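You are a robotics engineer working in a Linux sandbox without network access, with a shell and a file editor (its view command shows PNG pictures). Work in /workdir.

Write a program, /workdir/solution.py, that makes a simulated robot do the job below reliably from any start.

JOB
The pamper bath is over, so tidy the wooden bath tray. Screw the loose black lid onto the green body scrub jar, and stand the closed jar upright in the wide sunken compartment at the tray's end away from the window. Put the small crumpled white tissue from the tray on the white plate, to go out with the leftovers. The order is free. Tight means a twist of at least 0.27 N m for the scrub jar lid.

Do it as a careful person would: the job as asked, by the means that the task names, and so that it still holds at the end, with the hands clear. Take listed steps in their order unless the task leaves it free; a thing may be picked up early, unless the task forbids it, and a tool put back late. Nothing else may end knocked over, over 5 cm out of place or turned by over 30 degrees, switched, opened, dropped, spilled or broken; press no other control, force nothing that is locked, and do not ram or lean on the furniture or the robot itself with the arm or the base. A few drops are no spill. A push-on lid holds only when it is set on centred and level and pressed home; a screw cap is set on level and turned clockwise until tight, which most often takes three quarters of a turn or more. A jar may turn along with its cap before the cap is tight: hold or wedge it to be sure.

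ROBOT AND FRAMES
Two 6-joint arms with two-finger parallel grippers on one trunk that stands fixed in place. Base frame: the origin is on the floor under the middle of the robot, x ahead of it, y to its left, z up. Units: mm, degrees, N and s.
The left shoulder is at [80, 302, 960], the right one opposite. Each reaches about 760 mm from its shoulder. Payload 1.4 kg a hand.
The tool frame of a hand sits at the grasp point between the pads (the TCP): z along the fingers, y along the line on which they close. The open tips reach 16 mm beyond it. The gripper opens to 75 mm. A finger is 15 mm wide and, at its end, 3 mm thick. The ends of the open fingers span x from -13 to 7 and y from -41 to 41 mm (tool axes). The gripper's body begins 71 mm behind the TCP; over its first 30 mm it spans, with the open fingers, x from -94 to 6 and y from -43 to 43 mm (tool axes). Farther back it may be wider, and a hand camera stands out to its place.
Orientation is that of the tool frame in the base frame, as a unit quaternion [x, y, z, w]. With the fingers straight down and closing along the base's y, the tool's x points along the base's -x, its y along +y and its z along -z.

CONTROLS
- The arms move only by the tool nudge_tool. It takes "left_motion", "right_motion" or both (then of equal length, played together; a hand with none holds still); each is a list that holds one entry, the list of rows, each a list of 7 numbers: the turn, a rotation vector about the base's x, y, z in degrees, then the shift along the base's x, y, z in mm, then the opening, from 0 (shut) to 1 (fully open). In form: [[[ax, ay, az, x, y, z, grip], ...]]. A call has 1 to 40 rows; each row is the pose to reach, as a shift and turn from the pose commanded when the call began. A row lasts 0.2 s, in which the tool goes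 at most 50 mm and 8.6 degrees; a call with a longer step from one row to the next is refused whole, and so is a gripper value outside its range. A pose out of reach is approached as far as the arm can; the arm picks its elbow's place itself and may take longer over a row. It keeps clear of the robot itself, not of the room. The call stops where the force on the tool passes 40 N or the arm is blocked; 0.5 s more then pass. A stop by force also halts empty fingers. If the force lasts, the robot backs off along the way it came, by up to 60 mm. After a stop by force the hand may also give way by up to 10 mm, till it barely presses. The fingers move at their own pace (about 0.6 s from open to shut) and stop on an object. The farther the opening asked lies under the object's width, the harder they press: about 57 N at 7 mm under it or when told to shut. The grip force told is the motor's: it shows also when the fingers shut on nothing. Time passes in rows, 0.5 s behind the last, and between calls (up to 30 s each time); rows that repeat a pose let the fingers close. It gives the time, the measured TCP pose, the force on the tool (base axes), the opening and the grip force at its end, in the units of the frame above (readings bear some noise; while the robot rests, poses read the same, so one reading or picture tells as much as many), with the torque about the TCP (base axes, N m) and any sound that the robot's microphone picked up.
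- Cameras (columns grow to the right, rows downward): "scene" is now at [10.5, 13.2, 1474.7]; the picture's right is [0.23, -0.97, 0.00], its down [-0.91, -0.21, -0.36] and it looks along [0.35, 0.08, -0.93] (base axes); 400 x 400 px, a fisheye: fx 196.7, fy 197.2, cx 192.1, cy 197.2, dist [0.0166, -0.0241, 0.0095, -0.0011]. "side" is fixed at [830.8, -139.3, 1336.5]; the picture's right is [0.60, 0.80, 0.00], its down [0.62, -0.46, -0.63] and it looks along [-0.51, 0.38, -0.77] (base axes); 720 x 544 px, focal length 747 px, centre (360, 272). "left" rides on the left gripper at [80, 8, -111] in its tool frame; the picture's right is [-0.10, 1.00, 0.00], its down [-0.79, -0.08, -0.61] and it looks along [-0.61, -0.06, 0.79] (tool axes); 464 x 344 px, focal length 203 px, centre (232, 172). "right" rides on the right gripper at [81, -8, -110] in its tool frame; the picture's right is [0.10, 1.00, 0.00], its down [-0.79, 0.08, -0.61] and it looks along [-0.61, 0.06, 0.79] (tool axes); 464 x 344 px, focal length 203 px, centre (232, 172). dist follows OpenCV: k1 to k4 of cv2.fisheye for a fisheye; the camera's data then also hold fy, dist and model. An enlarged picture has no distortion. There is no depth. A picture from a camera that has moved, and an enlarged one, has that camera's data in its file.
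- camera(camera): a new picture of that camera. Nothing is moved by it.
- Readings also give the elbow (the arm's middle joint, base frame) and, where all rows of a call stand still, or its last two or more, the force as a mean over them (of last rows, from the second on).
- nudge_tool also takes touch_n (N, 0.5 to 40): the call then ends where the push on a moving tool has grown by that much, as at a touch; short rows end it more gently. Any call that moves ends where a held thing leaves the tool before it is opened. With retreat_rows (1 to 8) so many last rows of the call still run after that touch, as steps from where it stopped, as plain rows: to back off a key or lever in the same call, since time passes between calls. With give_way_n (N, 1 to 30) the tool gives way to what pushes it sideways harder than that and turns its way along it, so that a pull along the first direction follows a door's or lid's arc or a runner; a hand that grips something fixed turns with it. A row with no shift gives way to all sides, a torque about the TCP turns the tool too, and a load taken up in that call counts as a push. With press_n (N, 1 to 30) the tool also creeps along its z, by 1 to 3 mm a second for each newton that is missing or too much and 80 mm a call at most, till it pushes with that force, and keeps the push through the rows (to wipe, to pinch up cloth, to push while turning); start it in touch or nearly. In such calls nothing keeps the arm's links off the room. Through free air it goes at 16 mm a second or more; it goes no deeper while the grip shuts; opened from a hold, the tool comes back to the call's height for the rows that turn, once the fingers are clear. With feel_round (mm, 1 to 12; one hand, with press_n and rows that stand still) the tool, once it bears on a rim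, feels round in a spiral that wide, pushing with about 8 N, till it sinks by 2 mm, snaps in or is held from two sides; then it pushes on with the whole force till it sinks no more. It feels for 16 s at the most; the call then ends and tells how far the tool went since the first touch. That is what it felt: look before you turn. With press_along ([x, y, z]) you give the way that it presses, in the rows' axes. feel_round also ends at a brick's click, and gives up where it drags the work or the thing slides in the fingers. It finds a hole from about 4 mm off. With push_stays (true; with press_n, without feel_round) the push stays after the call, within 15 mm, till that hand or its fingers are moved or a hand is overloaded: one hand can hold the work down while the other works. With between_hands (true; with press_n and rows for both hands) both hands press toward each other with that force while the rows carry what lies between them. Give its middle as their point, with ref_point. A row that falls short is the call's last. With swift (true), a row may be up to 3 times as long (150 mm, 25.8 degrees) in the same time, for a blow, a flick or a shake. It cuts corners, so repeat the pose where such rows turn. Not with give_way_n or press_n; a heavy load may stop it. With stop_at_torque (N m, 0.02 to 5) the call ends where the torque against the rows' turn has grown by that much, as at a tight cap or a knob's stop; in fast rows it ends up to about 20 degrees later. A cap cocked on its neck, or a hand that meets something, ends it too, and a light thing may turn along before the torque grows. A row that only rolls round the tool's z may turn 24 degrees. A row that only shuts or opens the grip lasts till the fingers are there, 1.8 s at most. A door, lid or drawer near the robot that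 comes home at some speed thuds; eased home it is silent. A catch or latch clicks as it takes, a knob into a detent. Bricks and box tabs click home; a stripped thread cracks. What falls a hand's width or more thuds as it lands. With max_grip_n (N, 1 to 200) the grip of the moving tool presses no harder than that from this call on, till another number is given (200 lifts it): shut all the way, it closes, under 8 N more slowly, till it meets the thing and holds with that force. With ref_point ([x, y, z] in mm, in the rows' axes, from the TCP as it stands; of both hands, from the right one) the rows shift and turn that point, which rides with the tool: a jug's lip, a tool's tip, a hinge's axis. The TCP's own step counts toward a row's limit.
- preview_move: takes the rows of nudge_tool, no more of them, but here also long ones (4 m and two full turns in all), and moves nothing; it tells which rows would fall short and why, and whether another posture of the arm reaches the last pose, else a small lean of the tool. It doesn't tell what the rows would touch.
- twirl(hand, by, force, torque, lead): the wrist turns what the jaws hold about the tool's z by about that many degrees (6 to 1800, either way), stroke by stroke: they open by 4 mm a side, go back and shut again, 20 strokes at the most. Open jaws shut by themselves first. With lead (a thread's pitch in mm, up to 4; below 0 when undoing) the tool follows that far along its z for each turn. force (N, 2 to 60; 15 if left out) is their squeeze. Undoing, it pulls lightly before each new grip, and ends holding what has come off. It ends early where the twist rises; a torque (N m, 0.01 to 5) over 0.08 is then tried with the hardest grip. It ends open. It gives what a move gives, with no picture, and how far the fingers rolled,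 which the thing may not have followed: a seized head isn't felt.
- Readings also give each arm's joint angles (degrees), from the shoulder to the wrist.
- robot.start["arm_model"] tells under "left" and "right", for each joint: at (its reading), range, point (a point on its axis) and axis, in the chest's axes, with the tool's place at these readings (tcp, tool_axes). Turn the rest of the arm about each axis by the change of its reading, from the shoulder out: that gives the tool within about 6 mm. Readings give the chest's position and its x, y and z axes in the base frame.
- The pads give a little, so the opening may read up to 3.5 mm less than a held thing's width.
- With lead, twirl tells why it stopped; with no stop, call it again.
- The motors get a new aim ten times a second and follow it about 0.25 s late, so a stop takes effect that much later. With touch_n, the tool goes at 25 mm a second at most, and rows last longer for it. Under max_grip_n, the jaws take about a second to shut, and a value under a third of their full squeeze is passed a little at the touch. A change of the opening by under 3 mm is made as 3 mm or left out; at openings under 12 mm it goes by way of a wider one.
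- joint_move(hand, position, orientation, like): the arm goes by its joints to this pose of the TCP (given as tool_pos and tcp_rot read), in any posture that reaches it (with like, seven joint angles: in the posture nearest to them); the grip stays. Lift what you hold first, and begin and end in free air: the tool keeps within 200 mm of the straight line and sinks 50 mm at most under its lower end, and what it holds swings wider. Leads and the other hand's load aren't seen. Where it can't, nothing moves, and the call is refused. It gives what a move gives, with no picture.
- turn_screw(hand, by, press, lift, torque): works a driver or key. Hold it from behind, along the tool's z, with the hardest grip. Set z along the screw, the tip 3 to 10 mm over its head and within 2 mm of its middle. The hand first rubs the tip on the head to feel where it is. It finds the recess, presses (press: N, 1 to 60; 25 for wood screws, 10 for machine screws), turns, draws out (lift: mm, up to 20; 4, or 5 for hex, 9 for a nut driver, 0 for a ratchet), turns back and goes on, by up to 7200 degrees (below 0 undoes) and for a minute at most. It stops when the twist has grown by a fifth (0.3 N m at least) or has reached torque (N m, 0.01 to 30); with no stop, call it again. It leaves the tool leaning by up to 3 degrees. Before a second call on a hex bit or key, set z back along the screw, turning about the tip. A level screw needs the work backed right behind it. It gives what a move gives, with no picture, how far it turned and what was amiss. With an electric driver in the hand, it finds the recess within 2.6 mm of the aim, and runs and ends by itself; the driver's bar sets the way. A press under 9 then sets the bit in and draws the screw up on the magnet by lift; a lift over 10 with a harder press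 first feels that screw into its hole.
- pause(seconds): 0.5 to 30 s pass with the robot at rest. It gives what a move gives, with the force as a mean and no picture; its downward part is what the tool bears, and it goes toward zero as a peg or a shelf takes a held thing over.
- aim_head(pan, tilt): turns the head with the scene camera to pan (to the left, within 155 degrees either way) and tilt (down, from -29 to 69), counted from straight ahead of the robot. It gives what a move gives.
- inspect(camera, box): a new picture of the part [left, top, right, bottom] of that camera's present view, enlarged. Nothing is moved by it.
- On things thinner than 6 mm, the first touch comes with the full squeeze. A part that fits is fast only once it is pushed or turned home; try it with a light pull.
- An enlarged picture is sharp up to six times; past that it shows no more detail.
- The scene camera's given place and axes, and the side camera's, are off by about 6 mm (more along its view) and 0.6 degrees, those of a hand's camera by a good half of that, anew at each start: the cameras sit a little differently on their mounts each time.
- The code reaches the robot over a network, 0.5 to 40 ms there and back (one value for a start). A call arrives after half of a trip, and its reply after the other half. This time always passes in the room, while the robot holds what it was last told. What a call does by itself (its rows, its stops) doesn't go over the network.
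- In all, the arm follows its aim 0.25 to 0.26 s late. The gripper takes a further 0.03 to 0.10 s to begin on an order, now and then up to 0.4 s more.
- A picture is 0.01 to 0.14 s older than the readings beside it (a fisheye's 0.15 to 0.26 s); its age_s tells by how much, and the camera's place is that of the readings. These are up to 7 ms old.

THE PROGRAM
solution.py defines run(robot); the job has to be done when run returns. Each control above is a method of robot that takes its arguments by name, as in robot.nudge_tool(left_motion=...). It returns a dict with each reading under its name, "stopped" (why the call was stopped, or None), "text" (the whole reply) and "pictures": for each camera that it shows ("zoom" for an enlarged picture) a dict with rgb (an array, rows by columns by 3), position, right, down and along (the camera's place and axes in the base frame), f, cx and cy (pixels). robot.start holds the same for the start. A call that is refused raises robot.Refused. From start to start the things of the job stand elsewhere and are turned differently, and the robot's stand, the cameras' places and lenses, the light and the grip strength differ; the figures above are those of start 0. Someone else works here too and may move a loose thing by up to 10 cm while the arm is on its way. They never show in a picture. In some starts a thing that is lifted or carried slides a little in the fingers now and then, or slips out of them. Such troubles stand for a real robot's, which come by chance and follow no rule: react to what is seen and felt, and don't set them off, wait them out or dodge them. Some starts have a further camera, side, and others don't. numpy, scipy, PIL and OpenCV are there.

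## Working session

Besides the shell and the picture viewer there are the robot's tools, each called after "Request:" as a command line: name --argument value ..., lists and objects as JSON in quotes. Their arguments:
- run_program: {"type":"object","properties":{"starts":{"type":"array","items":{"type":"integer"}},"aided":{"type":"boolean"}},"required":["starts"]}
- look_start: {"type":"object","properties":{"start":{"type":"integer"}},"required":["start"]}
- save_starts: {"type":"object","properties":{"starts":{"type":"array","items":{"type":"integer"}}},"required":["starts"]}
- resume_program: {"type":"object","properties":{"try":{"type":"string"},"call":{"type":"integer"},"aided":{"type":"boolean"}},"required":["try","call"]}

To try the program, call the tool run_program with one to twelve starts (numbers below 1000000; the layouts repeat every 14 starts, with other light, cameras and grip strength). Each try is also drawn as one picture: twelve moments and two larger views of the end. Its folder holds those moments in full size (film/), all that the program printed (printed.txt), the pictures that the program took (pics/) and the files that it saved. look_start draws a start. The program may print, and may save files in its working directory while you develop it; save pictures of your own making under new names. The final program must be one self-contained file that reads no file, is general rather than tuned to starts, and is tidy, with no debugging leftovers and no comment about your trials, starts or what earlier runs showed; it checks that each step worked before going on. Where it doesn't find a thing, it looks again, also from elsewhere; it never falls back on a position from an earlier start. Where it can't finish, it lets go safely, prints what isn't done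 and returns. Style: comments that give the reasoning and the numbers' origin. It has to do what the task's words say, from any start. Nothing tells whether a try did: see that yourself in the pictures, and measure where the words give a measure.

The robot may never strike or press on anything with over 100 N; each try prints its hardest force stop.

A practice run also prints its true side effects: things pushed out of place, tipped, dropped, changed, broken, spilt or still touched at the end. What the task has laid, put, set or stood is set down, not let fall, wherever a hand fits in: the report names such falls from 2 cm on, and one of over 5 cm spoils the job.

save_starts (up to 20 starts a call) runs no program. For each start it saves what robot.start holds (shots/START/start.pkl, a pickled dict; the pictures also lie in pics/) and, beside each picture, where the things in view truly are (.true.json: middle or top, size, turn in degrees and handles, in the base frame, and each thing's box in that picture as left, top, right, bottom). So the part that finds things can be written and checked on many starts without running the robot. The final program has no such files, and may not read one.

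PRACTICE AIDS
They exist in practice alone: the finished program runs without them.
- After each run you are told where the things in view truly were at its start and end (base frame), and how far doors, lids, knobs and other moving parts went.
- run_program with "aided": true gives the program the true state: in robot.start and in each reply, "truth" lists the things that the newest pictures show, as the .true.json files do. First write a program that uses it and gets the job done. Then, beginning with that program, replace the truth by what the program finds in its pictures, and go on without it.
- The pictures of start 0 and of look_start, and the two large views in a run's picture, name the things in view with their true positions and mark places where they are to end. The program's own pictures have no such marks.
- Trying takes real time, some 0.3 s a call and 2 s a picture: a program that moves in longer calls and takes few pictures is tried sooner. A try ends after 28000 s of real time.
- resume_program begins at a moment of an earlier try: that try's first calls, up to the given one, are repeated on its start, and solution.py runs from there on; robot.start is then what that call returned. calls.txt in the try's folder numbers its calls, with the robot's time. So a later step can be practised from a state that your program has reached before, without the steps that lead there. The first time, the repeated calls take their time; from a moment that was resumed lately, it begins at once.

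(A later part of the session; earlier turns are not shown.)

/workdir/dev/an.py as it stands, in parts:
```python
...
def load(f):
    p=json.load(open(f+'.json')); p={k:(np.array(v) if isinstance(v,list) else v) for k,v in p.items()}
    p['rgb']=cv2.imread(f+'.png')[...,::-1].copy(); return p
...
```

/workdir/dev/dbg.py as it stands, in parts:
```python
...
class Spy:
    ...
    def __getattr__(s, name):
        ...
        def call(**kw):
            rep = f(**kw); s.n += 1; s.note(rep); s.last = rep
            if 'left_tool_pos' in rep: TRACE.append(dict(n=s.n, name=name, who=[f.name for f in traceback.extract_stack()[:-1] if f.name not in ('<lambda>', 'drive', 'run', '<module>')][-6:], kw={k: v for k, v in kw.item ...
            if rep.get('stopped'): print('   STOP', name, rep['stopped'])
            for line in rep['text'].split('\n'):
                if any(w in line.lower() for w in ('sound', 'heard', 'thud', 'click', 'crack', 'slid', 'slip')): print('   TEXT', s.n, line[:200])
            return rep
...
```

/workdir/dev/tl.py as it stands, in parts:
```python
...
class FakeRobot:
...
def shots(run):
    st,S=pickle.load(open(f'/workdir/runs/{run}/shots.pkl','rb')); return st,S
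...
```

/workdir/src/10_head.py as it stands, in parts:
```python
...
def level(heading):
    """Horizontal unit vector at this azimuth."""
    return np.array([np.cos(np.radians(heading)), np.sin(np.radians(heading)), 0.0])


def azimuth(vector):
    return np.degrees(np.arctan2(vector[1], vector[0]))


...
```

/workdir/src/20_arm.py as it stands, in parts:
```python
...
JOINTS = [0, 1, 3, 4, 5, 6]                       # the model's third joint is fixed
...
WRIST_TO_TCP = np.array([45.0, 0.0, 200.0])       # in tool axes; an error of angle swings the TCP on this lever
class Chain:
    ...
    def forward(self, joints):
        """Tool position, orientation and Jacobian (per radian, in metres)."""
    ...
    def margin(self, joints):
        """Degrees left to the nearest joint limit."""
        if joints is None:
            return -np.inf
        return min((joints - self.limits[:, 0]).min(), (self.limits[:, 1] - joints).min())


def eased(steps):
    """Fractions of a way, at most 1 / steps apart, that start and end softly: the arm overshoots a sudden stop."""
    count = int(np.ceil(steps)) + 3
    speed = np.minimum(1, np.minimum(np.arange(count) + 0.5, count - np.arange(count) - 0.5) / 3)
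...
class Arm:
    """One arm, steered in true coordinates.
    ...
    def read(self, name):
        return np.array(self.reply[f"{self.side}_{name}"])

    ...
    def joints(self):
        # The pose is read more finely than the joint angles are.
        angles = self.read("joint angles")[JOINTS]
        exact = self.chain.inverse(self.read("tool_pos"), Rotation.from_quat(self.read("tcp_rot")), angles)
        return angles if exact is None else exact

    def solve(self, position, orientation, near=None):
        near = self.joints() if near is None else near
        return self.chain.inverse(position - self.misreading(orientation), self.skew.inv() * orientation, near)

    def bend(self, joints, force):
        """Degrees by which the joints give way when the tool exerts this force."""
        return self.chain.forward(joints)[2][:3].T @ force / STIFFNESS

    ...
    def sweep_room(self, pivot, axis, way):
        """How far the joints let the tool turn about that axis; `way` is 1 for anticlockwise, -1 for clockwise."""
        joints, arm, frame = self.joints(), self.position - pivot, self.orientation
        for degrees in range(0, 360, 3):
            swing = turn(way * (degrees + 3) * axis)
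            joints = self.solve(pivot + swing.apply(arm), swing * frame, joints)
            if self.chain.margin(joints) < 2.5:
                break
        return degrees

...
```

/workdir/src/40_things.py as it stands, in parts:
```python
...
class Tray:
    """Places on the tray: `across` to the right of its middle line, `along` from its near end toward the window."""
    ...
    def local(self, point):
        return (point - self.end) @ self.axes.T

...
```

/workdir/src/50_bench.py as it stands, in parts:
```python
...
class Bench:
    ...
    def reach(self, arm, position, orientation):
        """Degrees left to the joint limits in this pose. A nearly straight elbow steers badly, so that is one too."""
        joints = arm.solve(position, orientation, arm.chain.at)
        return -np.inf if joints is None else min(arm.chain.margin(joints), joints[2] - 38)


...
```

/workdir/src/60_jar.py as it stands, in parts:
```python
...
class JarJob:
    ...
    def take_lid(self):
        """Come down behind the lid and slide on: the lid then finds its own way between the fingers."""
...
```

```bash
cd /workdir/dev; cat > ev.py <<'E'
from tl import *
# events: things that move while not in the hand, or shift in the hand
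for d in sorted(glob.glob(f'/workdir/runs/{sys.argv[1]}_start*'),key=lambda s:int(s.split('start')[-1])):
    TR=pickle.load(open(d+'/trace.pkl','rb')); out=[]
    for name in ('body scrub jar','scrub jar lid','crumpled tissue','crumpled wrapper','snack plate','wine glass','bath tray'):
        prev=None
        for r in TR:
            t=r['truth'].get(name)
            if not t: continue
            R=Rotation.from_quat(r['left_tcp_rot']); c=np.array(t['centre']); sk,off=r['tool']
            tcp=np.array(r['left_tool_pos'])+off+(sk*R).apply(WRIST_TO_TCP)-R.apply(WRIST_TO_TCP)
            h=(sk*R).inv().apply(c-tcp); cur=(c,h,r,t)
            if prev:
                dw=np.linalg.norm(c-prev[0]); dh=np.linalg.norm(h-prev[1])
                if dw>7 and dh>float(sys.argv[2]): out.append(f"  {name[-6:]} call {r['n']} {'>'.join(r['who'][:3])} world {c-prev[0]} hand {prev[1]}->{h} w{prev[2]['left_grip_width']}->{r['left_grip_width']} tilt {prev[3]['tilt']}->{t['tilt']}")
            prev=cur
    print(d.split('/')[-1]); print('\n'.join(o for o in out if 'take_lid>go>follow world' not in o or 'w75.0->75.0' not in o)[:1500])
E
python3 ev.py 039 12; for s in 1 5 6 8 9; do grep -h 'tighten call' ../runs/039_start$s/printed.txt | grep -o '.\{110\}== tighten'; done
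```

```text
039_start1
  ub jar call 49 _run_module_as_main>_run_code>put_lid world [ 7. -6.  0.] hand [26.2 11.4 52. ]->[11.8  9.1 50.9] w73.6->73.6 tilt 0->1
  ub jar call 52 _run_module_as_main>_run_code>start_thread world [ -9. -11.   1.] hand [ 5.7 -0.6 54.8]->[16.   4.1 43.8] w73.6->73.6 tilt 0->1
  ar lid call 38 _run_module_as_main>_run_code>take_lid world [ 8. -3.  0.] hand [-20.3   6.7  21.6]->[-0.3  8.7 12.9] w75.0->75.0 tilt 0->0
  ar lid call 51 _run_module_as_main>_run_code>start_thread world [2. 7. 0.] hand [-3.6  9.3 13. ]->[-10.  -1.  18.] w73.6->73.6 tilt 0->0
  ar lid call 52 _run_module_as_main>_run_code>start_thread world [-10. -11.  -2.] hand [-10.  -1.  18.]->[1.3 3.2 9.8] w73.6->73.6 tilt 0->1
  ar lid call 56 _run_code>tighten>swing_jar world [-1.  7. -2.] hand [ 1.1  1.9 11.8]->[-8.9  3.3 19. ] w73.6->73.6 tilt 1->3
039_start2
  ar lid call 38 _run_module_as_main>_run_code>take_lid world [ 8. -6.  0.] hand [-27.9  -3.4  24. ]->[-9.9 -2.1 16.2] w75.0->75.0 tilt 0->0
039_start3
  ub jar call 54 _run_module_as_main>_run_code>start_thread world [ 1. 12.  0.] hand [ 3.1  0.7 53.7]->[ 13.1 -14.   50.8] w73.7->73.7 tilt 1->0
  ub jar call 55 _run_module_as_main>_run_code>start_thread world [ -2. -14.   0.] hand [ 13.1 -14.   50.8]->[16.6  5.8 46.7] w73.7->73.7 tilt 0->1
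  ar lid call 41 _run_module_as_main>_run_code>take_lid world [ 7. -4.  0.] hand [-31.2   0.1  24. ]->[-10.3   1.3  17.2] w75.1->75.1 tilt 0->0
  ar lid call 54 _run_module_as_main>_run_code>start_thread world [ 1. 12.  0.] hand [-11.4   0.6  16.4]->[ -2.  -13.2  13.8] w73.7->73.7 tilt 1->0
  ar lid call 55 _run_module_as_main>_run_code>start_thread world [ -2. -14.  -2.] hand [ -2.  -13.2  13.8]->[ 2.4  6.3 11.5] w73.7->73.7 tilt 0->1
039_start4
  ub jar call 50 _run_module_as_main>_run_code>put_lid world [ 7. -6.  0.] hand [29.1  9.9 53.3]->[13.5 11.  51.9] w73.6->73.6 tilt 0->0
  ub jar call 52 _run_module_as_main>_run_code>start_thread world [ 0. 12.  0.] hand [12.   8.8 49.8]->[  4.2 -11.2  54.3] w73.6->73.6 tilt 0->0
  ub jar call 53 _run_module_as_main>_run_code>start_thread world [  8. -14.   1.] hand [  4.2 -11.2  54.3]->[26.5 -0.4 42.1] w73.6->73.6 tilt 0->1
  ar lid call 52 _run_module_as_main>_run_code>start_thread world [ 0. 11.  1.] hand [-2.5  8.8 13.6]->[-10.2 -10.5  16.9] w73.6->73.6 tilt 0->0
  ar lid call 53 _run_module_as_main>_run_code>start_thread world [  7. -12.  -2.] hand [-10.2 -10.5  16.9]->[12.9 -0.7  7.7] w73.6->73.6 tilt 0->2
039_start5
  ub jar call 53 _run_module_as_main>_run_code>start_thread world [5. 6. 1.] hand [16.3 10.9 47.4]->[ 7.4 -5.5 51.9] w73.4->73.4 tilt 1->1
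  ub jar call 54 _run_module_as_main>_run_code>start_thread world [-10.  -9.  -1.] hand [ 7.4 -5.5 51.9]->[25.9  0.4 40.9] w73.4->73.4 tilt 1->1
  ar lid call 53 _run_module_as_main>_run_code>start_thread world [4. 7. 0.] hand [ 1.8 10.8 10.1]->[-7.9 -4.9 16. ] w73.4->73.4 tilt 1->1
  ar lid call 54 _run_module_as_main>_run_code>start_thread world [ -9. -10.  -2.] hand [-7.9 -4.9 16. ]->[11.6 -0.   5.7] w73.4->73.4 tilt 1->1
039_start6
  ub jar call 54 _run_module_as_main>_run_code>put_lid world [ 6. -6.  1.] hand [ 26.5 -12.6  54.6]->[ 10.3 -10.8  52.1] w73.4->73.4 tilt 0->1
  ub jar call 56 _run_module_as_main>_run_code>start_thread world [14. -4.  2.] hand [  9.3 -12.3  53.4]->[ 28.  -30.2  24.8] w73.4->73.4 tilt 1->3
  ub jar call 57 _run_module_as_main>_run_code>start_thread world [ -2. -13.   0.] hand [ 28.  -30.2  24.8]->[13.7 25.2 36.7] w73.4->73.4 tilt 3->4
  ub jar call 60 _run_code>tighten>swing_jar world [ 12. -10.   2.] hand [15.1 -5.4 52.8]->[31.3 -9.  41.3] w73.4->73.4 tilt 2->2
  ar lid call 42 _run_module_as_main>_run_code>take_lid world [ 6. -6.  0.] hand [-24.7 -10.9  28.4]->[-8.1 -9.8 17.1] w74.9->74.9 tilt 0->0
  ar lid call 56 _run_module_as_main>_run_code>start_thread world [12. -3.  1.] hand [-11.  -12.4  18.9]->[  7.6 -26.5  -8.3] w73.4->73.4 tilt 1->3
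  ar lid call 57 _run_module_as_main>_run_code>start_thread world [ -2. -13.  -2.] hand [  7.6 -26.5  -8.3]->[-8.1 23.8  6.8] w73.4->73.4 tilt 3->4
  ar lid call 60 _run_code>tighten>swing_jar world [ 13. -10.   1.] hand [-7.1 -5.5 21.9]->[10.1 -8.6 10.9] w73.4->73.4 tilt 2->2
039_start7
  ub jar call 48 _run_module_as_main>_run_code>put_lid world [ 4. -6.  0.] hand [15.3  4.6 66.2]->[-4.1  7.4 56.7] w73.6->73.6 tilt 0->0
  ub jar call 50 _run_module_as_main>_run_code>start_thread world [7. 1. 1.] hand [-4.7  6.2 54.9]->[ 17.1 -28.3  45.7] w73.6->73.6 tilt 0->2
  ub jar call 51 _run_module_as_main>_run_code>start_thread world [-8.  4. -1.] hand [ 17.1 -28.3  45.7]->[26.7 20.3 38. ] w73.6->73.6 tilt 2->1
  ar lid call 51 _run_module_as_main>_run_code>start_thread world [-8.  4. -3.] hand [  2.5 -27.4   8.4]->[11.3 19.2  3.2] w73.6->73.6 tilt 2->1
039_start8
  ub jar call 52 _run_module_as_main>_run_code>start_thread world [2. 8. 0.] hand [25.8  9.3 46.1]->[ 5.   5.1 54.4] w73.5->73.5 tilt 1->0
  ub jar call 53 _run_module_as_main>_run_code>start_thread world [ -5. -14.   1.] hand [ 5.   5.1 54.4]->[20.4 -6.7 43.3] w73.5->73.5 tilt 0->1
  ar lid call 52 _run_module_as_main>_run_code>start_thread world [2. 9. 0.] hand [10.9  8.6  9. ]->[-9.9  4.8 17.3] w73.5->73.5 tilt 1->0
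  ar lid call 53 _run_module_as_main>_run_code>start_thread world [ -5. -13.  -2.] hand [-9.9  4.8 17.3]->[ 7.7 -7.4  8.6] w73.5->73.5 tilt 0->1
039_start9
  ub jar call 54 _run_module_as_main>_run_code>put_lid world [ 5. -5.  0.] hand [27.8 -1.7 59.1]->[ 8.8 -0.5 52.1] w73.6->73.6 tilt 0->0
  ub jar call 57 _run_module_as_main>_run_code>start_thread world [-18.  -1.  -1.] hand [17.  -6.6 48.1]->[11.4  6.6 45.6] w73.6->73.6 tilt 1->0
  ar lid call 57 _run_module_as_main>_run_code>start_thread world [-17.  -2.  -2.] hand [ 1.6 -5.8 12.2]->[-3.1  5.9 10.4] w73.6->73.6 tilt 1->0
039_start10
  ub jar call 56 _run_module_as_main>_run_code>start_thread world [-9.  3. -1.] hand [ 16.9 -10.6  47.8]->[16.4 20.1 40.8] w73.5->73.5 tilt 1->0
  ar lid call 56 _run_module_as_main>_run_code>start_thread world [-8.  2. -3.] hand [  2.  -10.4  11.8]->[ 3.1 18.9  6.3] w73.5->73.5 tilt 1->0
  ar lid call 60 _run_code>tighten>swing_jar world [-2.  8. -1.] hand [ 4.1 18.3 10.7]->[-2.2 -9.4 15.7] w73.5->73.5 tilt 1->4
039_start11
  ub jar call 52 _run_module_as_main>_run_code>put_lid world [ 5. -5.  1.] hand [25.8 -2.4 52.9]->[12.  -1.6 49.1] w73.7->73.7 tilt 0->1
  ar lid call 38 _run_module_as_main>_run_code>take_lid world [ 6. -4.  0.] hand [-25.   -4.7  23.1]->[-3.  -2.9 13.9] w75.0->75.0 tilt 0->0
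039_start34
  ub jar call 50 _run_module_as_main>_run_code>start_thread world [9. 1. 1.] hand [13.7  0.5 52.4]->[ 24.3 -36.9  28. ] w73.4->73.3 tilt 1->2
  ub jar call 51 _run_module_as_main>_run_code>start_thread world [  0. -18.   1.] hand [ 24.3 -36.9  28. ]->[28.7 33.5 21.9] w73.3->73.3 tilt 2->3
  ar lid call 50 _run_module_as_main>_run_code>start_thread world [8. 2. 1.] hand [-6.1  0.4 17.7]->[  3.2 -33.2  -5.8] w73.4->73.3 tilt 1->2
  ar lid call 51 _run_module_as_main>_run_code>start_thread world [  0. -18.  -2.] hand [  3.2 -33.2  -5.8]->[ 8.  31.4 -8.6] w73.3->73.3 tilt 2->3
 | 0.20 -0.11 h-9 | 0.42 -0.22 h-17 | 0.43 -0.28 h-20 | 0.52 -0.33 h-23 | 0.48 -0.31 h-26 | 0.58 -0.40 h-29 | == tighten
 | 0.32 -0.16 h-9 | 0.37 -0.22 h-12 | 0.38 -0.22 h-15 | 0.47 -0.23 h-18 | 0.54 -0.32 h-21 | 0.61 -0.34 h-24 | == tighten
| 0.36 -0.13 h-11 | 0.44 -0.19 h-15 | 0.40 -0.21 h-18 | 0.47 -0.28 h-21 | 0.56 -0.28 h-24 | 0.58 -0.35 h-28 | == tighten
| 0.29 -0.16 h-21 | 0.40 -0.21 h-24 | 0.37 -0.23 h-27 | 0.40 -0.24 h-30 | 0.53 -0.25 h-32 | 0.58 -0.33 h-35 | == tighten
| 0.33 -0.22 h-28 | 0.36 -0.20 h-30 | 0.43 -0.31 h-32 | 0.51 -0.32 h-35 | 0.52 -0.36 h-38 | 0.61 -0.46 h-41 | == tighten
```

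```bash
cd /workdir/dev; python3 - <<'E'
from tl import *
for s in (34,7,3):
  TR=pickle.load(open(f'/workdir/runs/039_start{s}/trace.pkl','rb')); print(s)
  for r in TR:
    if not set(r['who'])&{'start_thread','swing_jar'} or 'scrub jar lid' not in r['truth'] or r['name']!='nudge_tool': continue
    t=r['truth']['scrub jar lid']; R=Rotation.from_quat(r['left_tcp_rot']); c=np.array(t['centre']); sk,off=r['tool']
    raw=np.array(r['left_tool_pos']); tcp=raw+off+(sk*R).apply(WRIST_TO_TCP)-R.apply(WRIST_TO_TCP)
    print(r['n'],r['who'][-3],'lid',c,'t',t['tilt'],'y',t['yaw'],'tcp',tcp,'raw',raw,'h',round(azimuth((sk*R).apply([0,1,0]))-90),'skew',sk.as_rotvec(degrees=True),'q',np.array(r['left_joint angles']).round(),'F',r['left_ft_force'])
E
```

```text
34
50 sweep lid [454.  21. 652.] t 2 y 77.0 tcp [424.2  37.  650.7] raw [441.1  37.6 653.5] h 72 skew [-4.8 -2.   1.9] q [ 41.  90.   0.  31.  79. 120. 114.] F [7.7, -8.1, -0.7]
51 sweep lid [454.   3. 650.] t 3 y -134.0 tcp [424.8  19.3 647.9] raw [438.1  22.2 643.8] h -139 skew [-4.8 -2.   1.9] q [  31.   91.    0.   31.   76.   62. -112.] F [7.7, -3.6, 12.2]
54 sweep lid [457.  -1. 694.] t 8 y 58.0 tcp [443.4   3.2 708.6] raw [459.8   1.8 708. ] h 53 skew [-4.8 -2.   1.9] q [ 44.  71.   0.  58.  53. 127.  96.] F [1.0, -1.1, -3.2]
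55 go lid [459.  57. 686.] t 21 y 56.0 tcp [447.5  62.6 700.3] raw [461.3  64.3 696.3] h 54 skew [-4.8 -2.   1.9] q [ 30.  62.   0.  76.  40. 104.  82.] F [1.9, -2.1, -3.8]
88 sweep lid [464.  64. 687.] t 22 y -39.0 tcp [465.5  70.4 697.7] raw [468.2  70.8 685.9] h -44 skew [-4.1 -3.   3.2] q [ 20.  57.   0. 100.  -6.  60. -11.] F [3.4, -0.4, -5.3]
89 go lid [434.  21. 695.] t 3 y -42.0 tcp [432.6  27.9 707.5] raw [437.9  29.2 700. ] h -45 skew [-4.1 -3.   3.2] q [ 35.  53.   0.  97.   6.  85. -12.] F [-0.6, 0.9, -4.8]
7
50 sweep lid [387.  91. 652.] t 2 y 78.0 tcp [360.3  97.5 660.7] raw [379.4  74.5 666.4] h 75 skew [2.9 4.  2.2] q [ 38.  55.   0. 102.  26. 110. 112.] F [-1.4, 2.7, 5.5]
51 sweep lid [379.  95. 649.] t 1 y -136.0 tcp [359.8 103.9 656.6] raw [376.8  82.5 662.1] h -141 skew [2.9 4.  2.2] q [  31.   55.    0.  102.   27.   69. -113.] F [-0.9, 0.3, 12.4]
54 sweep lid [386.  91. 689.] t 2 y 57.0 tcp [359.3  97.3 700.2] raw [378.   73.8 707.4] h 53 skew [2.9 4.  2.2] q [ 39.  45.   0. 111.  18. 113.  90.] F [-3.1, 3.5, -1.3]
55 go lid [389. 122. 692.] t 20 y 56.0 tcp [370.1 136.9 702.2] raw [386.3 114.6 710.3] h 54 skew [2.9 4.  2.2] q [ 23.  42.   0. 118.  10.  90.  75.] F [0.2, -0.2, -2.7]
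86 sweep lid [391. 125. 692.] t 20 y -39.0 tcp [384.9 142.1 702.5] raw [388.8 123.  709.8] h -45 skew [2.2 3.3 2.5] q [ 18.  42.   0. 125. -12.  60. -19.] F [2.5, -0.5, -4.9]
87 go lid [368. 100. 693.] t 1 y -41.0 tcp [356.4 110.  708. ] raw [364.   89.3 714.1] h -45 skew [2.2 3.3 2.5] q [ 34.  38.   0. 126.  -9.  85. -12.] F [0.4, 0.7, -6.8]
3
54 sweep lid [408.  69. 651.] t 0 y 79.0 tcp [393.8  64.9 663.2] raw [403.7  59.6 662.5] h 78 skew [-0.3 -0.9  2.3] q [ 38.  65.   0.  81.  46. 110. 114.] F [-4.5, 3.4, 6.3]
55 sweep lid [406.  55. 649.] t 1 y -139.0 tcp [403.4  61.3 660.5] raw [411.   57.2 659.8] h -141 skew [-0.3 -0.9  2.3] q [  32.   65.    0.   81.   42.   69. -113.] F [-1.7, 0.3, 11.4]
56 sweep lid [406.  55. 649.] t 1 y -139.0 tcp [403.4  61.3 660.6] raw [411.   57.2 659.9] h -141 skew [-0.3 -0.9  2.3] q [  32.   65.    0.   81.   42.   69. -113.] F [-3.0, 1.0, 11.5]
59 sweep lid [411.  55. 691.] t 0 y 55.0 tcp [394.7  53.6 705.1] raw [404.3  47.8 704.1] h 53 skew [-0.3 -0.9  2.3] q [ 39.  56.   0.  87.  39. 111.  90.] F [-2.3, 2.5, -1.9]
60 go lid [418.  91. 689.] t 19 y 53.0 tcp [406.6  93.4 703.4] raw [413.6  88.6 702.4] h 54 skew [-0.3 -0.9  2.3] q [26. 51.  0. 99. 25. 92. 77.] F [3.4, -2.4, -5.4]
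88 sweep lid [416.  96. 688.] t 18 y -42.0 tcp [411.7 110.2 696.6] raw [413.7 103.8 696.5] h -45 skew [-0.  -1.1  2.3] q [ 20.  48.   0. 112.  -1.  64. -18.] F [-5.0, 0.3, -0.8]
89 go lid [402.  61. 697.] t 1 y -43.0 tcp [394.5  72.1 708.5] raw [398.3  65.  708.1] h -45 skew [-0.  -1.1  2.3] q [ 34.  46.   0. 109.   5.  84. -12.] F [-1.1, 1.5, -3.7]
```

```bash
cd /workdir/dev; cat > w3.py <<'E'
from tl import *
for s in map(int,sys.argv[2:]):
  d=f'/workdir/runs/{sys.argv[1]}_start{s}'; TR=pickle.load(open(d+'/trace.pkl','rb')); J=pickle.load(open(d+'/take_lid.pkl','rb')); j=J['objs'][3]; 
  c=np.array(J['truth']["bath tray's end compartment"]['top']); k=round((c[0]-368)/35.36); tt=Tray(np.array([589.8+35.36*k,320.8-35.36*k,0])-402.8*level(45),45); tray=Tray(*J['objs'][0]['tray'][1:])
  print(s,'lean',j['lean'],'in hand',j['lid_in_hand'],'tray err',tray.end-tt.end,round(tray.heading-45,1))
  for r in TR:
    if r['n']<J['n'] or set(r['who'])&{'screw','hold_jar','let_go_of_jar'} or 'scrub jar lid' not in r['truth'] or r['name']!='nudge_tool' or r['left_grip_width']>74.5 or r['left_grip_width']<70: continue
    t=r['truth']['scrub jar lid']; R=Rotation.from_quat(r['left_tcp_rot']); c=np.array(t['centre']); sk,off=r['tool']
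    raw=np.array(r['left_tool_pos']); tcp=raw+off+(sk*R).apply(WRIST_TO_TCP)-R.apply(WRIST_TO_TCP)
    m=tcp+(sk*R).apply(j['lid_in_hand']-7*j['axis_in_hand']); ax=(sk*R).apply(j['axis_in_hand'])
    print(' ',r['n'],r['who'][-3][:6],'err',tt.local(c)-tray.local(m),'true',tt.local(c),'tilt',t['tilt'],round(np.degrees(np.arccos(ax[2]))),'h',round(azimuth((sk*R).apply([0,1,0]))-90),'y',t['yaw'],'skew',sk.as_rotvec(degrees=True))
E
python3 w3.py 039 34 7 6
```

```text
34 lean 30 in hand [0.4 0.  5.7] tray err [-5.   3.6  0. ] 0.3
  38 go err [-0.3  1.7 -0.3] true [ 52.  201.6 621. ] tilt 0 0 h -45 y -42.0 skew [-4.  -3.1  2.1]
  39 go err [ 1.1  1.4 -1.7] true [ 53.4 201.6 676. ] tilt 0 0 h -45 y -42.0 skew [-4.  -3.1  2.1]
  40 go err [ 2.9 -1.6 -1.9] true [ 43.5  84.2 678. ] tilt 1 0 h -45 y -42.0 skew [-4.  -3.1  2.1]
  43 go err [ 4.9 -4.5  2.2] true [-13.7  82.1 685. ] tilt 20 20 h -45 y -43.0 skew [-4.8 -2.   1.9]
  44 go err [ 3.8 -3.1  2.2] true [-14.5  82.8 683. ] tilt 20 20 h -44 y -42.0 skew [-4.8 -2.   1.9]
  45 go err [ 3.9 -5.   2.3] true [-16.6  82.1 666. ] tilt 20 20 h -44 y -43.0 skew [-4.8 -2.   1.9]
  46 go err [ 4.3 -3.5  2.6] true [-12.3  82.1 667. ] tilt 20 20 h -45 y -43.0 skew [-4.8 -2.   1.9]
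  47 go err [ 3.8 -2.7  1.8] true [  3.9  85.6 664. ] tilt 19 19 h -44 y -42.0 skew [-4.8 -2.   1.9]
  48 put_li err [ 4.3  0.6 -0.5] true [ 12.4  87.  651. ] tilt 1 1 h -45 y -42.0 skew [-4.8 -2.   1.9]
  49 go err [ 5.1 -0.6 -0.1] true [ 11.7  87.7 651. ] tilt 1 0 h -45 y -42.0 skew [-4.8 -2.   1.9]
  50 sweep err [27.7  6.7 13.4] true [ 16.   94.8 652. ] tilt 2 4 h 72 y 77.0 skew [-4.8 -2.   1.9]
  51 sweep err [26.2 11.5 14.1] true [ 28.7  82.1 650. ] tilt 3 4 h -139 y -134.0 skew [-4.8 -2.   1.9]
  52 go err [-6.2  3.7 -4.3] true [ 26.6  81.3 651. ] tilt 5 5 h -139 y -134.0 skew [-4.8 -2.   1.9]
  53 go err [-9.6  2.6 -5.5] true [ 18.8  82.1 689. ] tilt 4 4 h -139 y -134.0 skew [-4.8 -2.   1.9]
  54 sweep err [ 5.3  2.2 -2.7] true [ 33.6  81.3 694. ] tilt 8 8 h 53 y 58.0 skew [-4.8 -2.   1.9]
  55 go err [ 4.1  4.7 -2. ] true [ -6.  123.8 686. ] tilt 21 20 h 54 y 56.0 skew [-4.8 -2.   1.9]
  88 sweep err [-8.2 -2.7  0.1] true [ -7.4 132.3 687. ] tilt 22 23 h -44 y -39.0 skew [-4.1 -3.   3.2]
  89 go err [-3.1 -4.8 -0.3] true [  1.8  80.6 695. ] tilt 3 0 h -45 y -42.0 skew [-4.1 -3.   3.2]
  91 go err [ 0.4 -0.4 -1. ] true [  6.1  86.3 678. ] tilt 1 0 h -45 y -42.0 skew [-4.1 -1.9  2.5]
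  92 go err [ 0.7  1.6 -2. ] true [  8.2  87.  651. ] tilt 1 0 h -45 y -42.0 skew [-4.1 -1.9  2.5]
  93 go err [ 1.9  0.  -1.4] true [  6.1  86.3 648. ] tilt 1 0 h -45 y -42.0 skew [-4.1 -1.9  2.5]
  94 go err [ 1.5  0.  -1.3] true [  6.1  86.3 648. ] tilt 1 0 h -44 y -42.0 skew [-4.1 -1.9  2.5]
7 lean 22 in hand [-0.3 -0.   5.4] tray err [-8.9 10.2  0. ] 0.4
  40 go err [ 2.2  2.5 -1.3] true [ 53.7 202.3 623. ] tilt 0 0 h -45 y -41.0 skew [1.7 4.6 2.6]
  41 go err [ 2.4  2.1 -1.4] true [ 54.4 201.6 677. ] tilt 0 0 h -45 y -41.0 skew [1.7 4.6 2.6]
  42 go err [ 2.3  7.9 -2.1] true [ 43.8  93.4 677. ] tilt 1 0 h -44 y -41.0 skew [1.7 4.6 2.6]
  45 go err [9.2 2.6 2.1] true [ -9.2  87.  682. ] tilt 19 19 h -45 y -41.0 skew [2.9 4.  2.2]
  46 go err [9.3 3.1 2.9] true [ -7.8  88.4 667. ] tilt 20 20 h -44 y -40.0 skew [2.9 4.  2.2]
  47 go err [8.2 5.4 2.6] true [  6.4  92.7 663. ] tilt 19 19 h -44 y -40.0 skew [2.9 4.  2.2]
  48 put_li err [8.3 8.4 1.7] true [ 17.  92. 652.] tilt 1 1 h -45 y -41.0 skew [2.9 4.  2.2]
  49 go err [9.7 7.3 2.7] true [ 17.  92. 651.] tilt 0 0 h -44 y -41.0 skew [2.9 4.  2.2]
  50 sweep err [10.5 13.3  3.3] true [ 19.1  96.9 652. ] tilt 2 1 h 75 y 78.0 skew [2.9 4.  2.2]
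  51 sweep err [ 6.2 10.7  4.3] true [ 10.6  94.1 649. ] tilt 1 1 h -141 y -136.0 skew [2.9 4.  2.2]
  52 go err [ 4.5 10.6  2.1] true [ 10.6  94.1 649. ] tilt 1 1 h -140 y -137.0 skew [2.9 4.  2.2]
  53 go err [4.2 9.5 0.2] true [ 13.4  94.1 689. ] tilt 1 0 h -141 y -137.0 skew [2.9 4.  2.2]
  54 sweep err [ 9.4 13.   0.7] true [ 18.4  96.2 689. ] tilt 2 2 h 53 y 57.0 skew [2.9 4.  2.2]
  55 go err [8.2 5.2 1.8] true [ -1.4 120.2 692. ] tilt 20 20 h 54 y 56.0 skew [2.9 4.  2.2]
  86 sweep err [-2.1 -3.4  0.4] true [ -2.1 123.8 692. ] tilt 20 20 h -45 y -39.0 skew [2.2 3.3 2.5]
  87 go err [-1.1  2.2 -3. ] true [ -0.7  89.8 693. ] tilt 1 1 h -45 y -41.0 skew [2.2 3.3 2.5]
  89 go err [ 3.4  3.9 -0.3] true [  3.5  89.8 678. ] tilt 1 1 h -44 y -41.0 skew [2.6 3.4 2.3]
  90 go err [ 3.9  3.  -1.1] true [  6.4  89.8 652. ] tilt 1 0 h -45 y -41.0 skew [2.6 3.4 2.3]
  91 go err [4.6 3.1 0.4] true [  2.8  89.1 648. ] tilt 1 1 h -45 y -41.0 skew [2.6 3.4 2.3]
  92 go err [ 4.3  3.5 -0.1] true [  2.8  89.1 648. ] tilt 1 1 h -45 y -41.0 skew [2.6 3.4 2.3]
6 lean 30 in hand [-5.   0.   6.7] tray err [ 6.8 17.4  0. ] 0.2
  45 go err [ 0.1  6.7 -1.1] true [ 57.7 197.3 619. ] tilt 0 0 h -45 y -45.0 skew [-4.4 -3.3  2.2]
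  46 go err [ 0.8  6.5 -1. ] true [ 57.7 195.9 677. ] tilt 0 0 h -45 y -45.0 skew [-4.4 -3.3  2.2]
  47 go err [ 3.3  3.1 -1.6] true [ 37.9  91.2 678. ] tilt 1 0 h -45 y -45.0 skew [-4.4 -3.3  2.2]
  48 go err [ 3.3  1.3 -2.4] true [ 37.9  91.2 677. ] tilt 1 0 h -45 y -45.0 skew [-4.4 -3.3  2.2]
  51 go err [3.6 0.4 1.9] true [-18.7  87.  684. ] tilt 20 20 h -45 y -46.0 skew [-4.6 -2.6  2.2]
  52 go err [2.9 1.6 1.2] true [-20.1  88.4 665. ] tilt 20 20 h -45 y -46.0 skew [-4.6 -2.6  2.2]
  53 go err [2.6 3.  1.5] true [ -4.6  89.8 661. ] tilt 19 19 h -45 y -46.0 skew [-4.6 -2.6  2.2]
  54 put_li err [ 3.   6.1 -0.9] true [  8.2  91.2 651. ] tilt 1 0 h -45 y -45.0 skew [-4.6 -2.6  2.2]
  55 go err [ 3.4  4.7 -0.4] true [  6.8  91.2 651. ] tilt 1 1 h -45 y -45.0 skew [-4.6 -2.6  2.2]
  56 sweep err [24.8 12.2 12.3] true [ 17.4  97.6 652. ] tilt 3 3 h 71 y 73.0 skew [-4.6 -2.6  2.2]
  57 sweep err [15.8 14.5  9.1] true [ 25.1  87.  650. ] tilt 4 5 h -137 y -134.0 skew [-4.6 -2.6  2.2]
  58 go err [-4.3 10.2  1.1] true [ 19.5  85.6 651. ] tilt 4 6 h -136 y -135.0 skew [-4.6 -2.6  2.2]
  59 go err [-13.3   7.6  -4.6] true [  8.2  82.8 685. ] tilt 2 6 h -137 y -135.0 skew [-4.6 -2.6  2.2]
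  60 sweep err [ 2.5  7.8 -4.8] true [ 24.4  84.9 686. ] tilt 2 5 h 53 y 55.0 skew [-4.6 -2.6  2.2]
  61 go err [ 1.5 11.  -2.4] true [-11.6 130.8 683. ] tilt 23 20 h 54 y 53.0 skew [-4.6 -2.6  2.2]
  62 go err [ 0.1 12.7 -2.9] true [-15.2 130.1 684. ] tilt 23 20 h 54 y 53.0 skew [-4.6 -2.6  2.2]
  89 sweep err [-3.8 -0.   0.1] true [-18.7 132.3 687. ] tilt 21 24 h -46 y -44.0 skew [-4.2 -3.6  3.5]
  90 go err [ 0.7  1.5 -0.6] true [  8.2  89.8 696. ] tilt 5 1 h -45 y -46.0 skew [-4.2 -3.6  3.5]
  92 go err [2.  2.8 1.6] true [ 10.3  92.  681. ] tilt 4 1 h -45 y -45.0 skew [-4.4 -2.7  2.5]
  93 go err [1.8 6.  1.3] true [  6.8  94.1 653. ] tilt 4 0 h -45 y -45.0 skew [-4.4 -2.7  2.5]
  94 go err [2.2 4.7 1.6] true [ 10.3  94.8 649. ] tilt 4 0 h -45 y -45.0 skew [-4.4 -2.7  2.5]
  95 go err [1.9 4.4 1.4] true [ 10.3  94.8 649. ] tilt 4 0 h -45 y -45.0 skew [-4.4 -2.7  2.5]
```

```bash
cd /workdir/dev; python3 - <<'E'
from tl import *
TR=pickle.load(open(f'/workdir/runs/039_start34/trace.pkl','rb'))
for r in TR:
    if 49<=r['n']<=54: print(r['n'],r['time_s'],r['left_tool_pos'],r['left_tcp_rot'],r['left_joint angles'],r['left_ft_force'],r['left_ft_torque'],r['left_elbow'],r['truth']['scrub jar lid']['centre'],r['truth']['body scrub jar']['centre'])
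print([r for r in TR if r['n']==51][0]['text'][:1500])
st,S=shots('039_start34'); print(st['arm_model']['left']['range'])
E
```

```text
49 81.2 [448.9, 28.9, 655.8] [0.39, 0.895, -0.072, 0.204] [34.8, 61.4, 0.0, 92.8, 1.1, 86.6, -11.5] [-1.0, -0.2, 6.3] [-0.22, -0.07, 0.02] [267.0, 156.0, 1086.2] [446.0, 19.0, 651.0] [446.0, 19.0, 611.0]
50 86.7 [441.1, 37.6, 653.5] [-0.532, 0.79, 0.22, 0.212] [40.6, 90.3, 0.0, 30.8, 78.9, 120.1, 113.9] [7.7, -8.1, -0.7] [0.13, 0.14, 0.01] [276.1, 114.8, 958.9] [454.0, 21.0, 652.0] [455.0, 20.0, 612.0]
51 95.4 [438.1, 22.2, 643.8] [0.899, 0.335, -0.28, 0.045] [31.0, 91.1, 0.0, 30.6, 76.0, 61.7, -112.5] [7.7, -3.6, 12.2] [-0.07, 0.34, 0.1] [303.1, 154.0, 955.0] [454.0, 3.0, 650.0] [455.0, 2.0, 613.0]
52 96.8 [463.0, 6.3, 661.6] [0.909, 0.323, -0.25, 0.088] [31.0, 89.3, 0.0, 29.1, 73.1, 61.3, -112.8] [9.4, -4.4, 3.3] [0.05, -0.01, 0.03] [302.9, 153.9, 963.1] [452.0, 4.0, 651.0] [454.0, 3.0, 613.0]
53 99.7 [461.3, 10.5, 701.2] [0.909, 0.325, -0.25, 0.078] [30.9, 82.5, 0.0, 34.0, 75.9, 62.1, -112.8] [3.5, -0.8, -6.0] [0.09, -0.02, 0.01] [302.1, 155.0, 995.2] [447.0, 10.0, 689.0] [449.0, 9.0, 652.0]
54 107.8 [459.8, 1.8, 708.0] [-0.412, 0.853, 0.123, 0.295] [44.3, 70.7, 0.0, 58.1, 53.3, 127.3, 96.5] [1.0, -1.1, -3.2] [0.07, 0.06, -0.02] [253.1, 111.9, 1046.8] [457.0, -1.0, 694.0] [462.0, -3.0, 656.0]
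time_s: 95.4
left_tool_pos: [438.1, 22.2, 643.8]
left_tcp_rot: [0.899, 0.335, -0.28, 0.045]
left_ft_force: [7.7, -3.6, 12.2]
left_ft_torque: [-0.07, 0.34, 0.1]
left_grip_width: 73.3
left_grip_force: 59.9
left_joint angles: [31.0, 91.1, 0.0, 30.6, 76.0, 61.7, -112.5]
left_elbow: [303.1, 154.0, 955.0]
right_tool_pos: [328.2, -301.7, 851.1]
right_tcp_rot: [-0.173, 0.985, -0.002, -0.001]
right_ft_force: [1.1, 0.5, -1.6]
right_ft_torque: [0.02, 0.0, 0.01]
right_grip_width: 75.0
right_grip_force: 0.1
right_joint angles: [2.5, 15.5, 0.0, 117.5, 47.1, 90.2, -17.3]
right_elbow: [149.9, -296.0, 1213.9]
left joints allow a turn about the tool's z of: [0.0, -10.0]
chest position: [-0.1, 0.2, 960.1]
chest axes: [[1.0, 0.0, 0.0002], [0.0, 1.0, 0.0], [-0.0002, 0.0, 1.0]]
head pan, tilt: [22.0, 59.1]
[[-148.0, 173.0], [-88.0, 118.0], [0.0, 0.0], [2.0, 175.0], [-88.0, 88.0], [2.0, 178.0], [-118.0, 118.0]]
```

```bash
cd /workdir/dev; python3 - <<'E'
from tl import *
np.set_printoptions(precision=2)
for s in (34,6,5,3):
  d=f'/workdir/runs/039_start{s}'; print(s)
  for step in ('put_lid','start_thread'):
    J=pickle.load(open(f'{d}/{step}.pkl','rb')); A=Arm(FakeRobot(J['start']),'left'); A.__dict__.update(J['objs'][1])
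    q=A.joints(); p,R,Jac=A.chain.forward(q)
    print(' ',step,'q',q,'read',A.read('joint angles')[JOINTS],'cmd-q',A.command-q,'bias',A.bias,'bend',A.bend(q,A.push),'cmd pos',A.chain.forward(A.command)[0]-p, 'fk(read)',A.chain.forward(A.read('joint angles')[JOINTS])[0]-p)
E
```

```text
34
  put_lid q [ 34.76  61.35  92.81   1.07  86.53 -11.57] read [ 34.8  61.4  92.8   1.1  86.6 -11.5] cmd-q [ 0.12  1.89  0.49  0.68  0.47 -0.2 ] bias [-0.03 -0.05 -0.2  -0.11 -0.   -0.06] bend [0.   0.98 0.48 1.06 0.02 0.02] cmd pos [-13.53  10.04 -17.17] fk(read) [-0.33  0.03 -0.35]
  start_thread q [  31.07   90.96   30.89   75.77   61.72 -112.53] read [  31.    91.1   30.6   76.    61.7 -112.5] cmd-q [ 0.33  3.96  1.27 -5.95  4.47 -2.72] bias [-0.03 -0.05 -0.2  -0.11 -0.   -0.06] bend [ 0.    3.84  1.57 -3.89  2.82 -0.32] cmd pos [  0.47  10.97 -43.41] fk(read) [0.18 0.46 0.06]
6
  put_lid q [ 33.69  60.08  96.65  -1.72  85.27 -12.66] read [ 33.7  60.1  96.7  -1.7  85.2 -12.7] cmd-q [-0.04  2.05  0.27  0.68  0.09 -0.16] bias [-0.05 -0.    0.12 -0.82 -0.17  0.18] bend [0.   0.95 0.46 1.08 0.06 0.02] cmd pos [-12.98   9.52 -17.2 ] fk(read) [-0.6   0.07 -0.35]
  start_thread q [  28.97   89.91   32.46   74.17   59.9  -113.1 ] read [  29.    89.8   32.8   74.    59.9 -113. ] cmd-q [ 0.31  3.37  3.46 -5.93  6.1  -1.63] bias [-0.05 -0.    0.12 -0.82 -0.17  0.18] bend [ 0.    3.88  1.61 -3.53  3.19 -0.22] cmd pos [ -6.51  20.49 -46.68] fk(read) [-0.69  0.14 -0.42]
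5
  put_lid q [35.76 61.27 89.62  7.61 87.02 -8.33] read [35.8 61.2 89.6  7.7 87.  -8.3] cmd-q [-0.02  1.5   1.11 -0.16  0.24  0.06] bias [ 0.01 -0.28  0.18 -0.55  0.13  0.14] bend [0.   0.97 0.47 0.82 0.04 0.  ] cmd pos [-12.27   9.78 -15.55] fk(read) [-0.14 -0.4   0.56]
  start_thread q [  34.16   73.51   61.64   53.5    70.1  -113.62] read [  34.2   73.6   61.5   53.6   70.1 -113.6] cmd-q [ 0.16  4.04  1.21 -0.42  1.83 -0.89] bias [ 0.01 -0.28  0.18 -0.55  0.13  0.14] bend [ 0.    3.86  1.68 -1.32  1.27 -0.01] cmd pos [-21.15  19.16 -35.21] fk(read) [-0.18 -0.26 -0.2 ]
3
  put_lid q [ 34.07  54.96 105.25  -0.07  84.94 -12.39] read [ 34.   54.9 105.3  -0.1  84.9 -12.4] cmd-q [-0.07  1.53  0.6   0.34  0.15 -0.3 ] bias [ 0.02 -0.21 -0.08 -0.06 -0.05  0.02] bend [ 0.    0.85  0.39  0.71  0.08 -0.01] cmd pos [-11.22   8.92 -12.42] fk(read) [0.23 0.26 0.26]
  start_thread q [  31.86   64.64   81.39   42.39   69.18 -112.74] read [  31.8   64.6   81.4   42.4   69.2 -112.8] cmd-q [ 0.16  3.38  1.77 -1.05  1.5  -0.94] bias [ 0.02 -0.21 -0.08 -0.06 -0.05  0.02] bend [ 0.    3.49  1.44 -1.3   1.43  0.  ] cmd pos [-20.94  16.67 -28.87] fk(read) [0.37 0.35 0.23]
```

```bash
cd /workdir; python3 - <<'E'
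p='/workdir/src/20_arm.py'; s=open(p).read()
s=s.replace('''        return min((joints - self.limits[:, 0]).min(), (self.limits[:, 1] - joints).min())
''','''        return min((joints - self.limits[:, 0]).min(), (self.limits[:, 1] - joints).min())

    def comfort(self, joints):
        """The same for planning: a nearly straight elbow steers badly, so that counts as a limit too."""
        return -np.inf if joints is None else min(self.margin(joints), joints[2] - 38)
''')
s=s.replace("if self.chain.margin(joints) < 2.5:","if self.chain.comfort(joints) < 2.5:")
open(p,'w').write(s)
p='/workdir/src/50_bench.py'; s=open(p).read()
s=s.replace('''        """Degrees left to the joint limits in this pose. A nearly straight elbow steers badly, so that is one too."""
        joints = arm.solve(position, orientation, arm.chain.at)
        return -np.inf if joints is None else min(arm.chain.margin(joints), joints[2] - 38)
''','''        """Degrees left to the joint limits in this pose."""
        return arm.chain.comfort(arm.solve(position, orientation, arm.chain.at))
''')
open(p,'w').write(s)
p='/workdir/dev/dbg.py'; s=open(p).read()
s=s.replace("not in ('<lambda>', 'drive', 'run', '<module>')","not in ('<lambda>', 'drive', 'run', '<module>', '_run_module_as_main', '_run_code', 'main')")
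open(p,'w').write(s)
E
./build r1
```

```text
1282 solution.py
```

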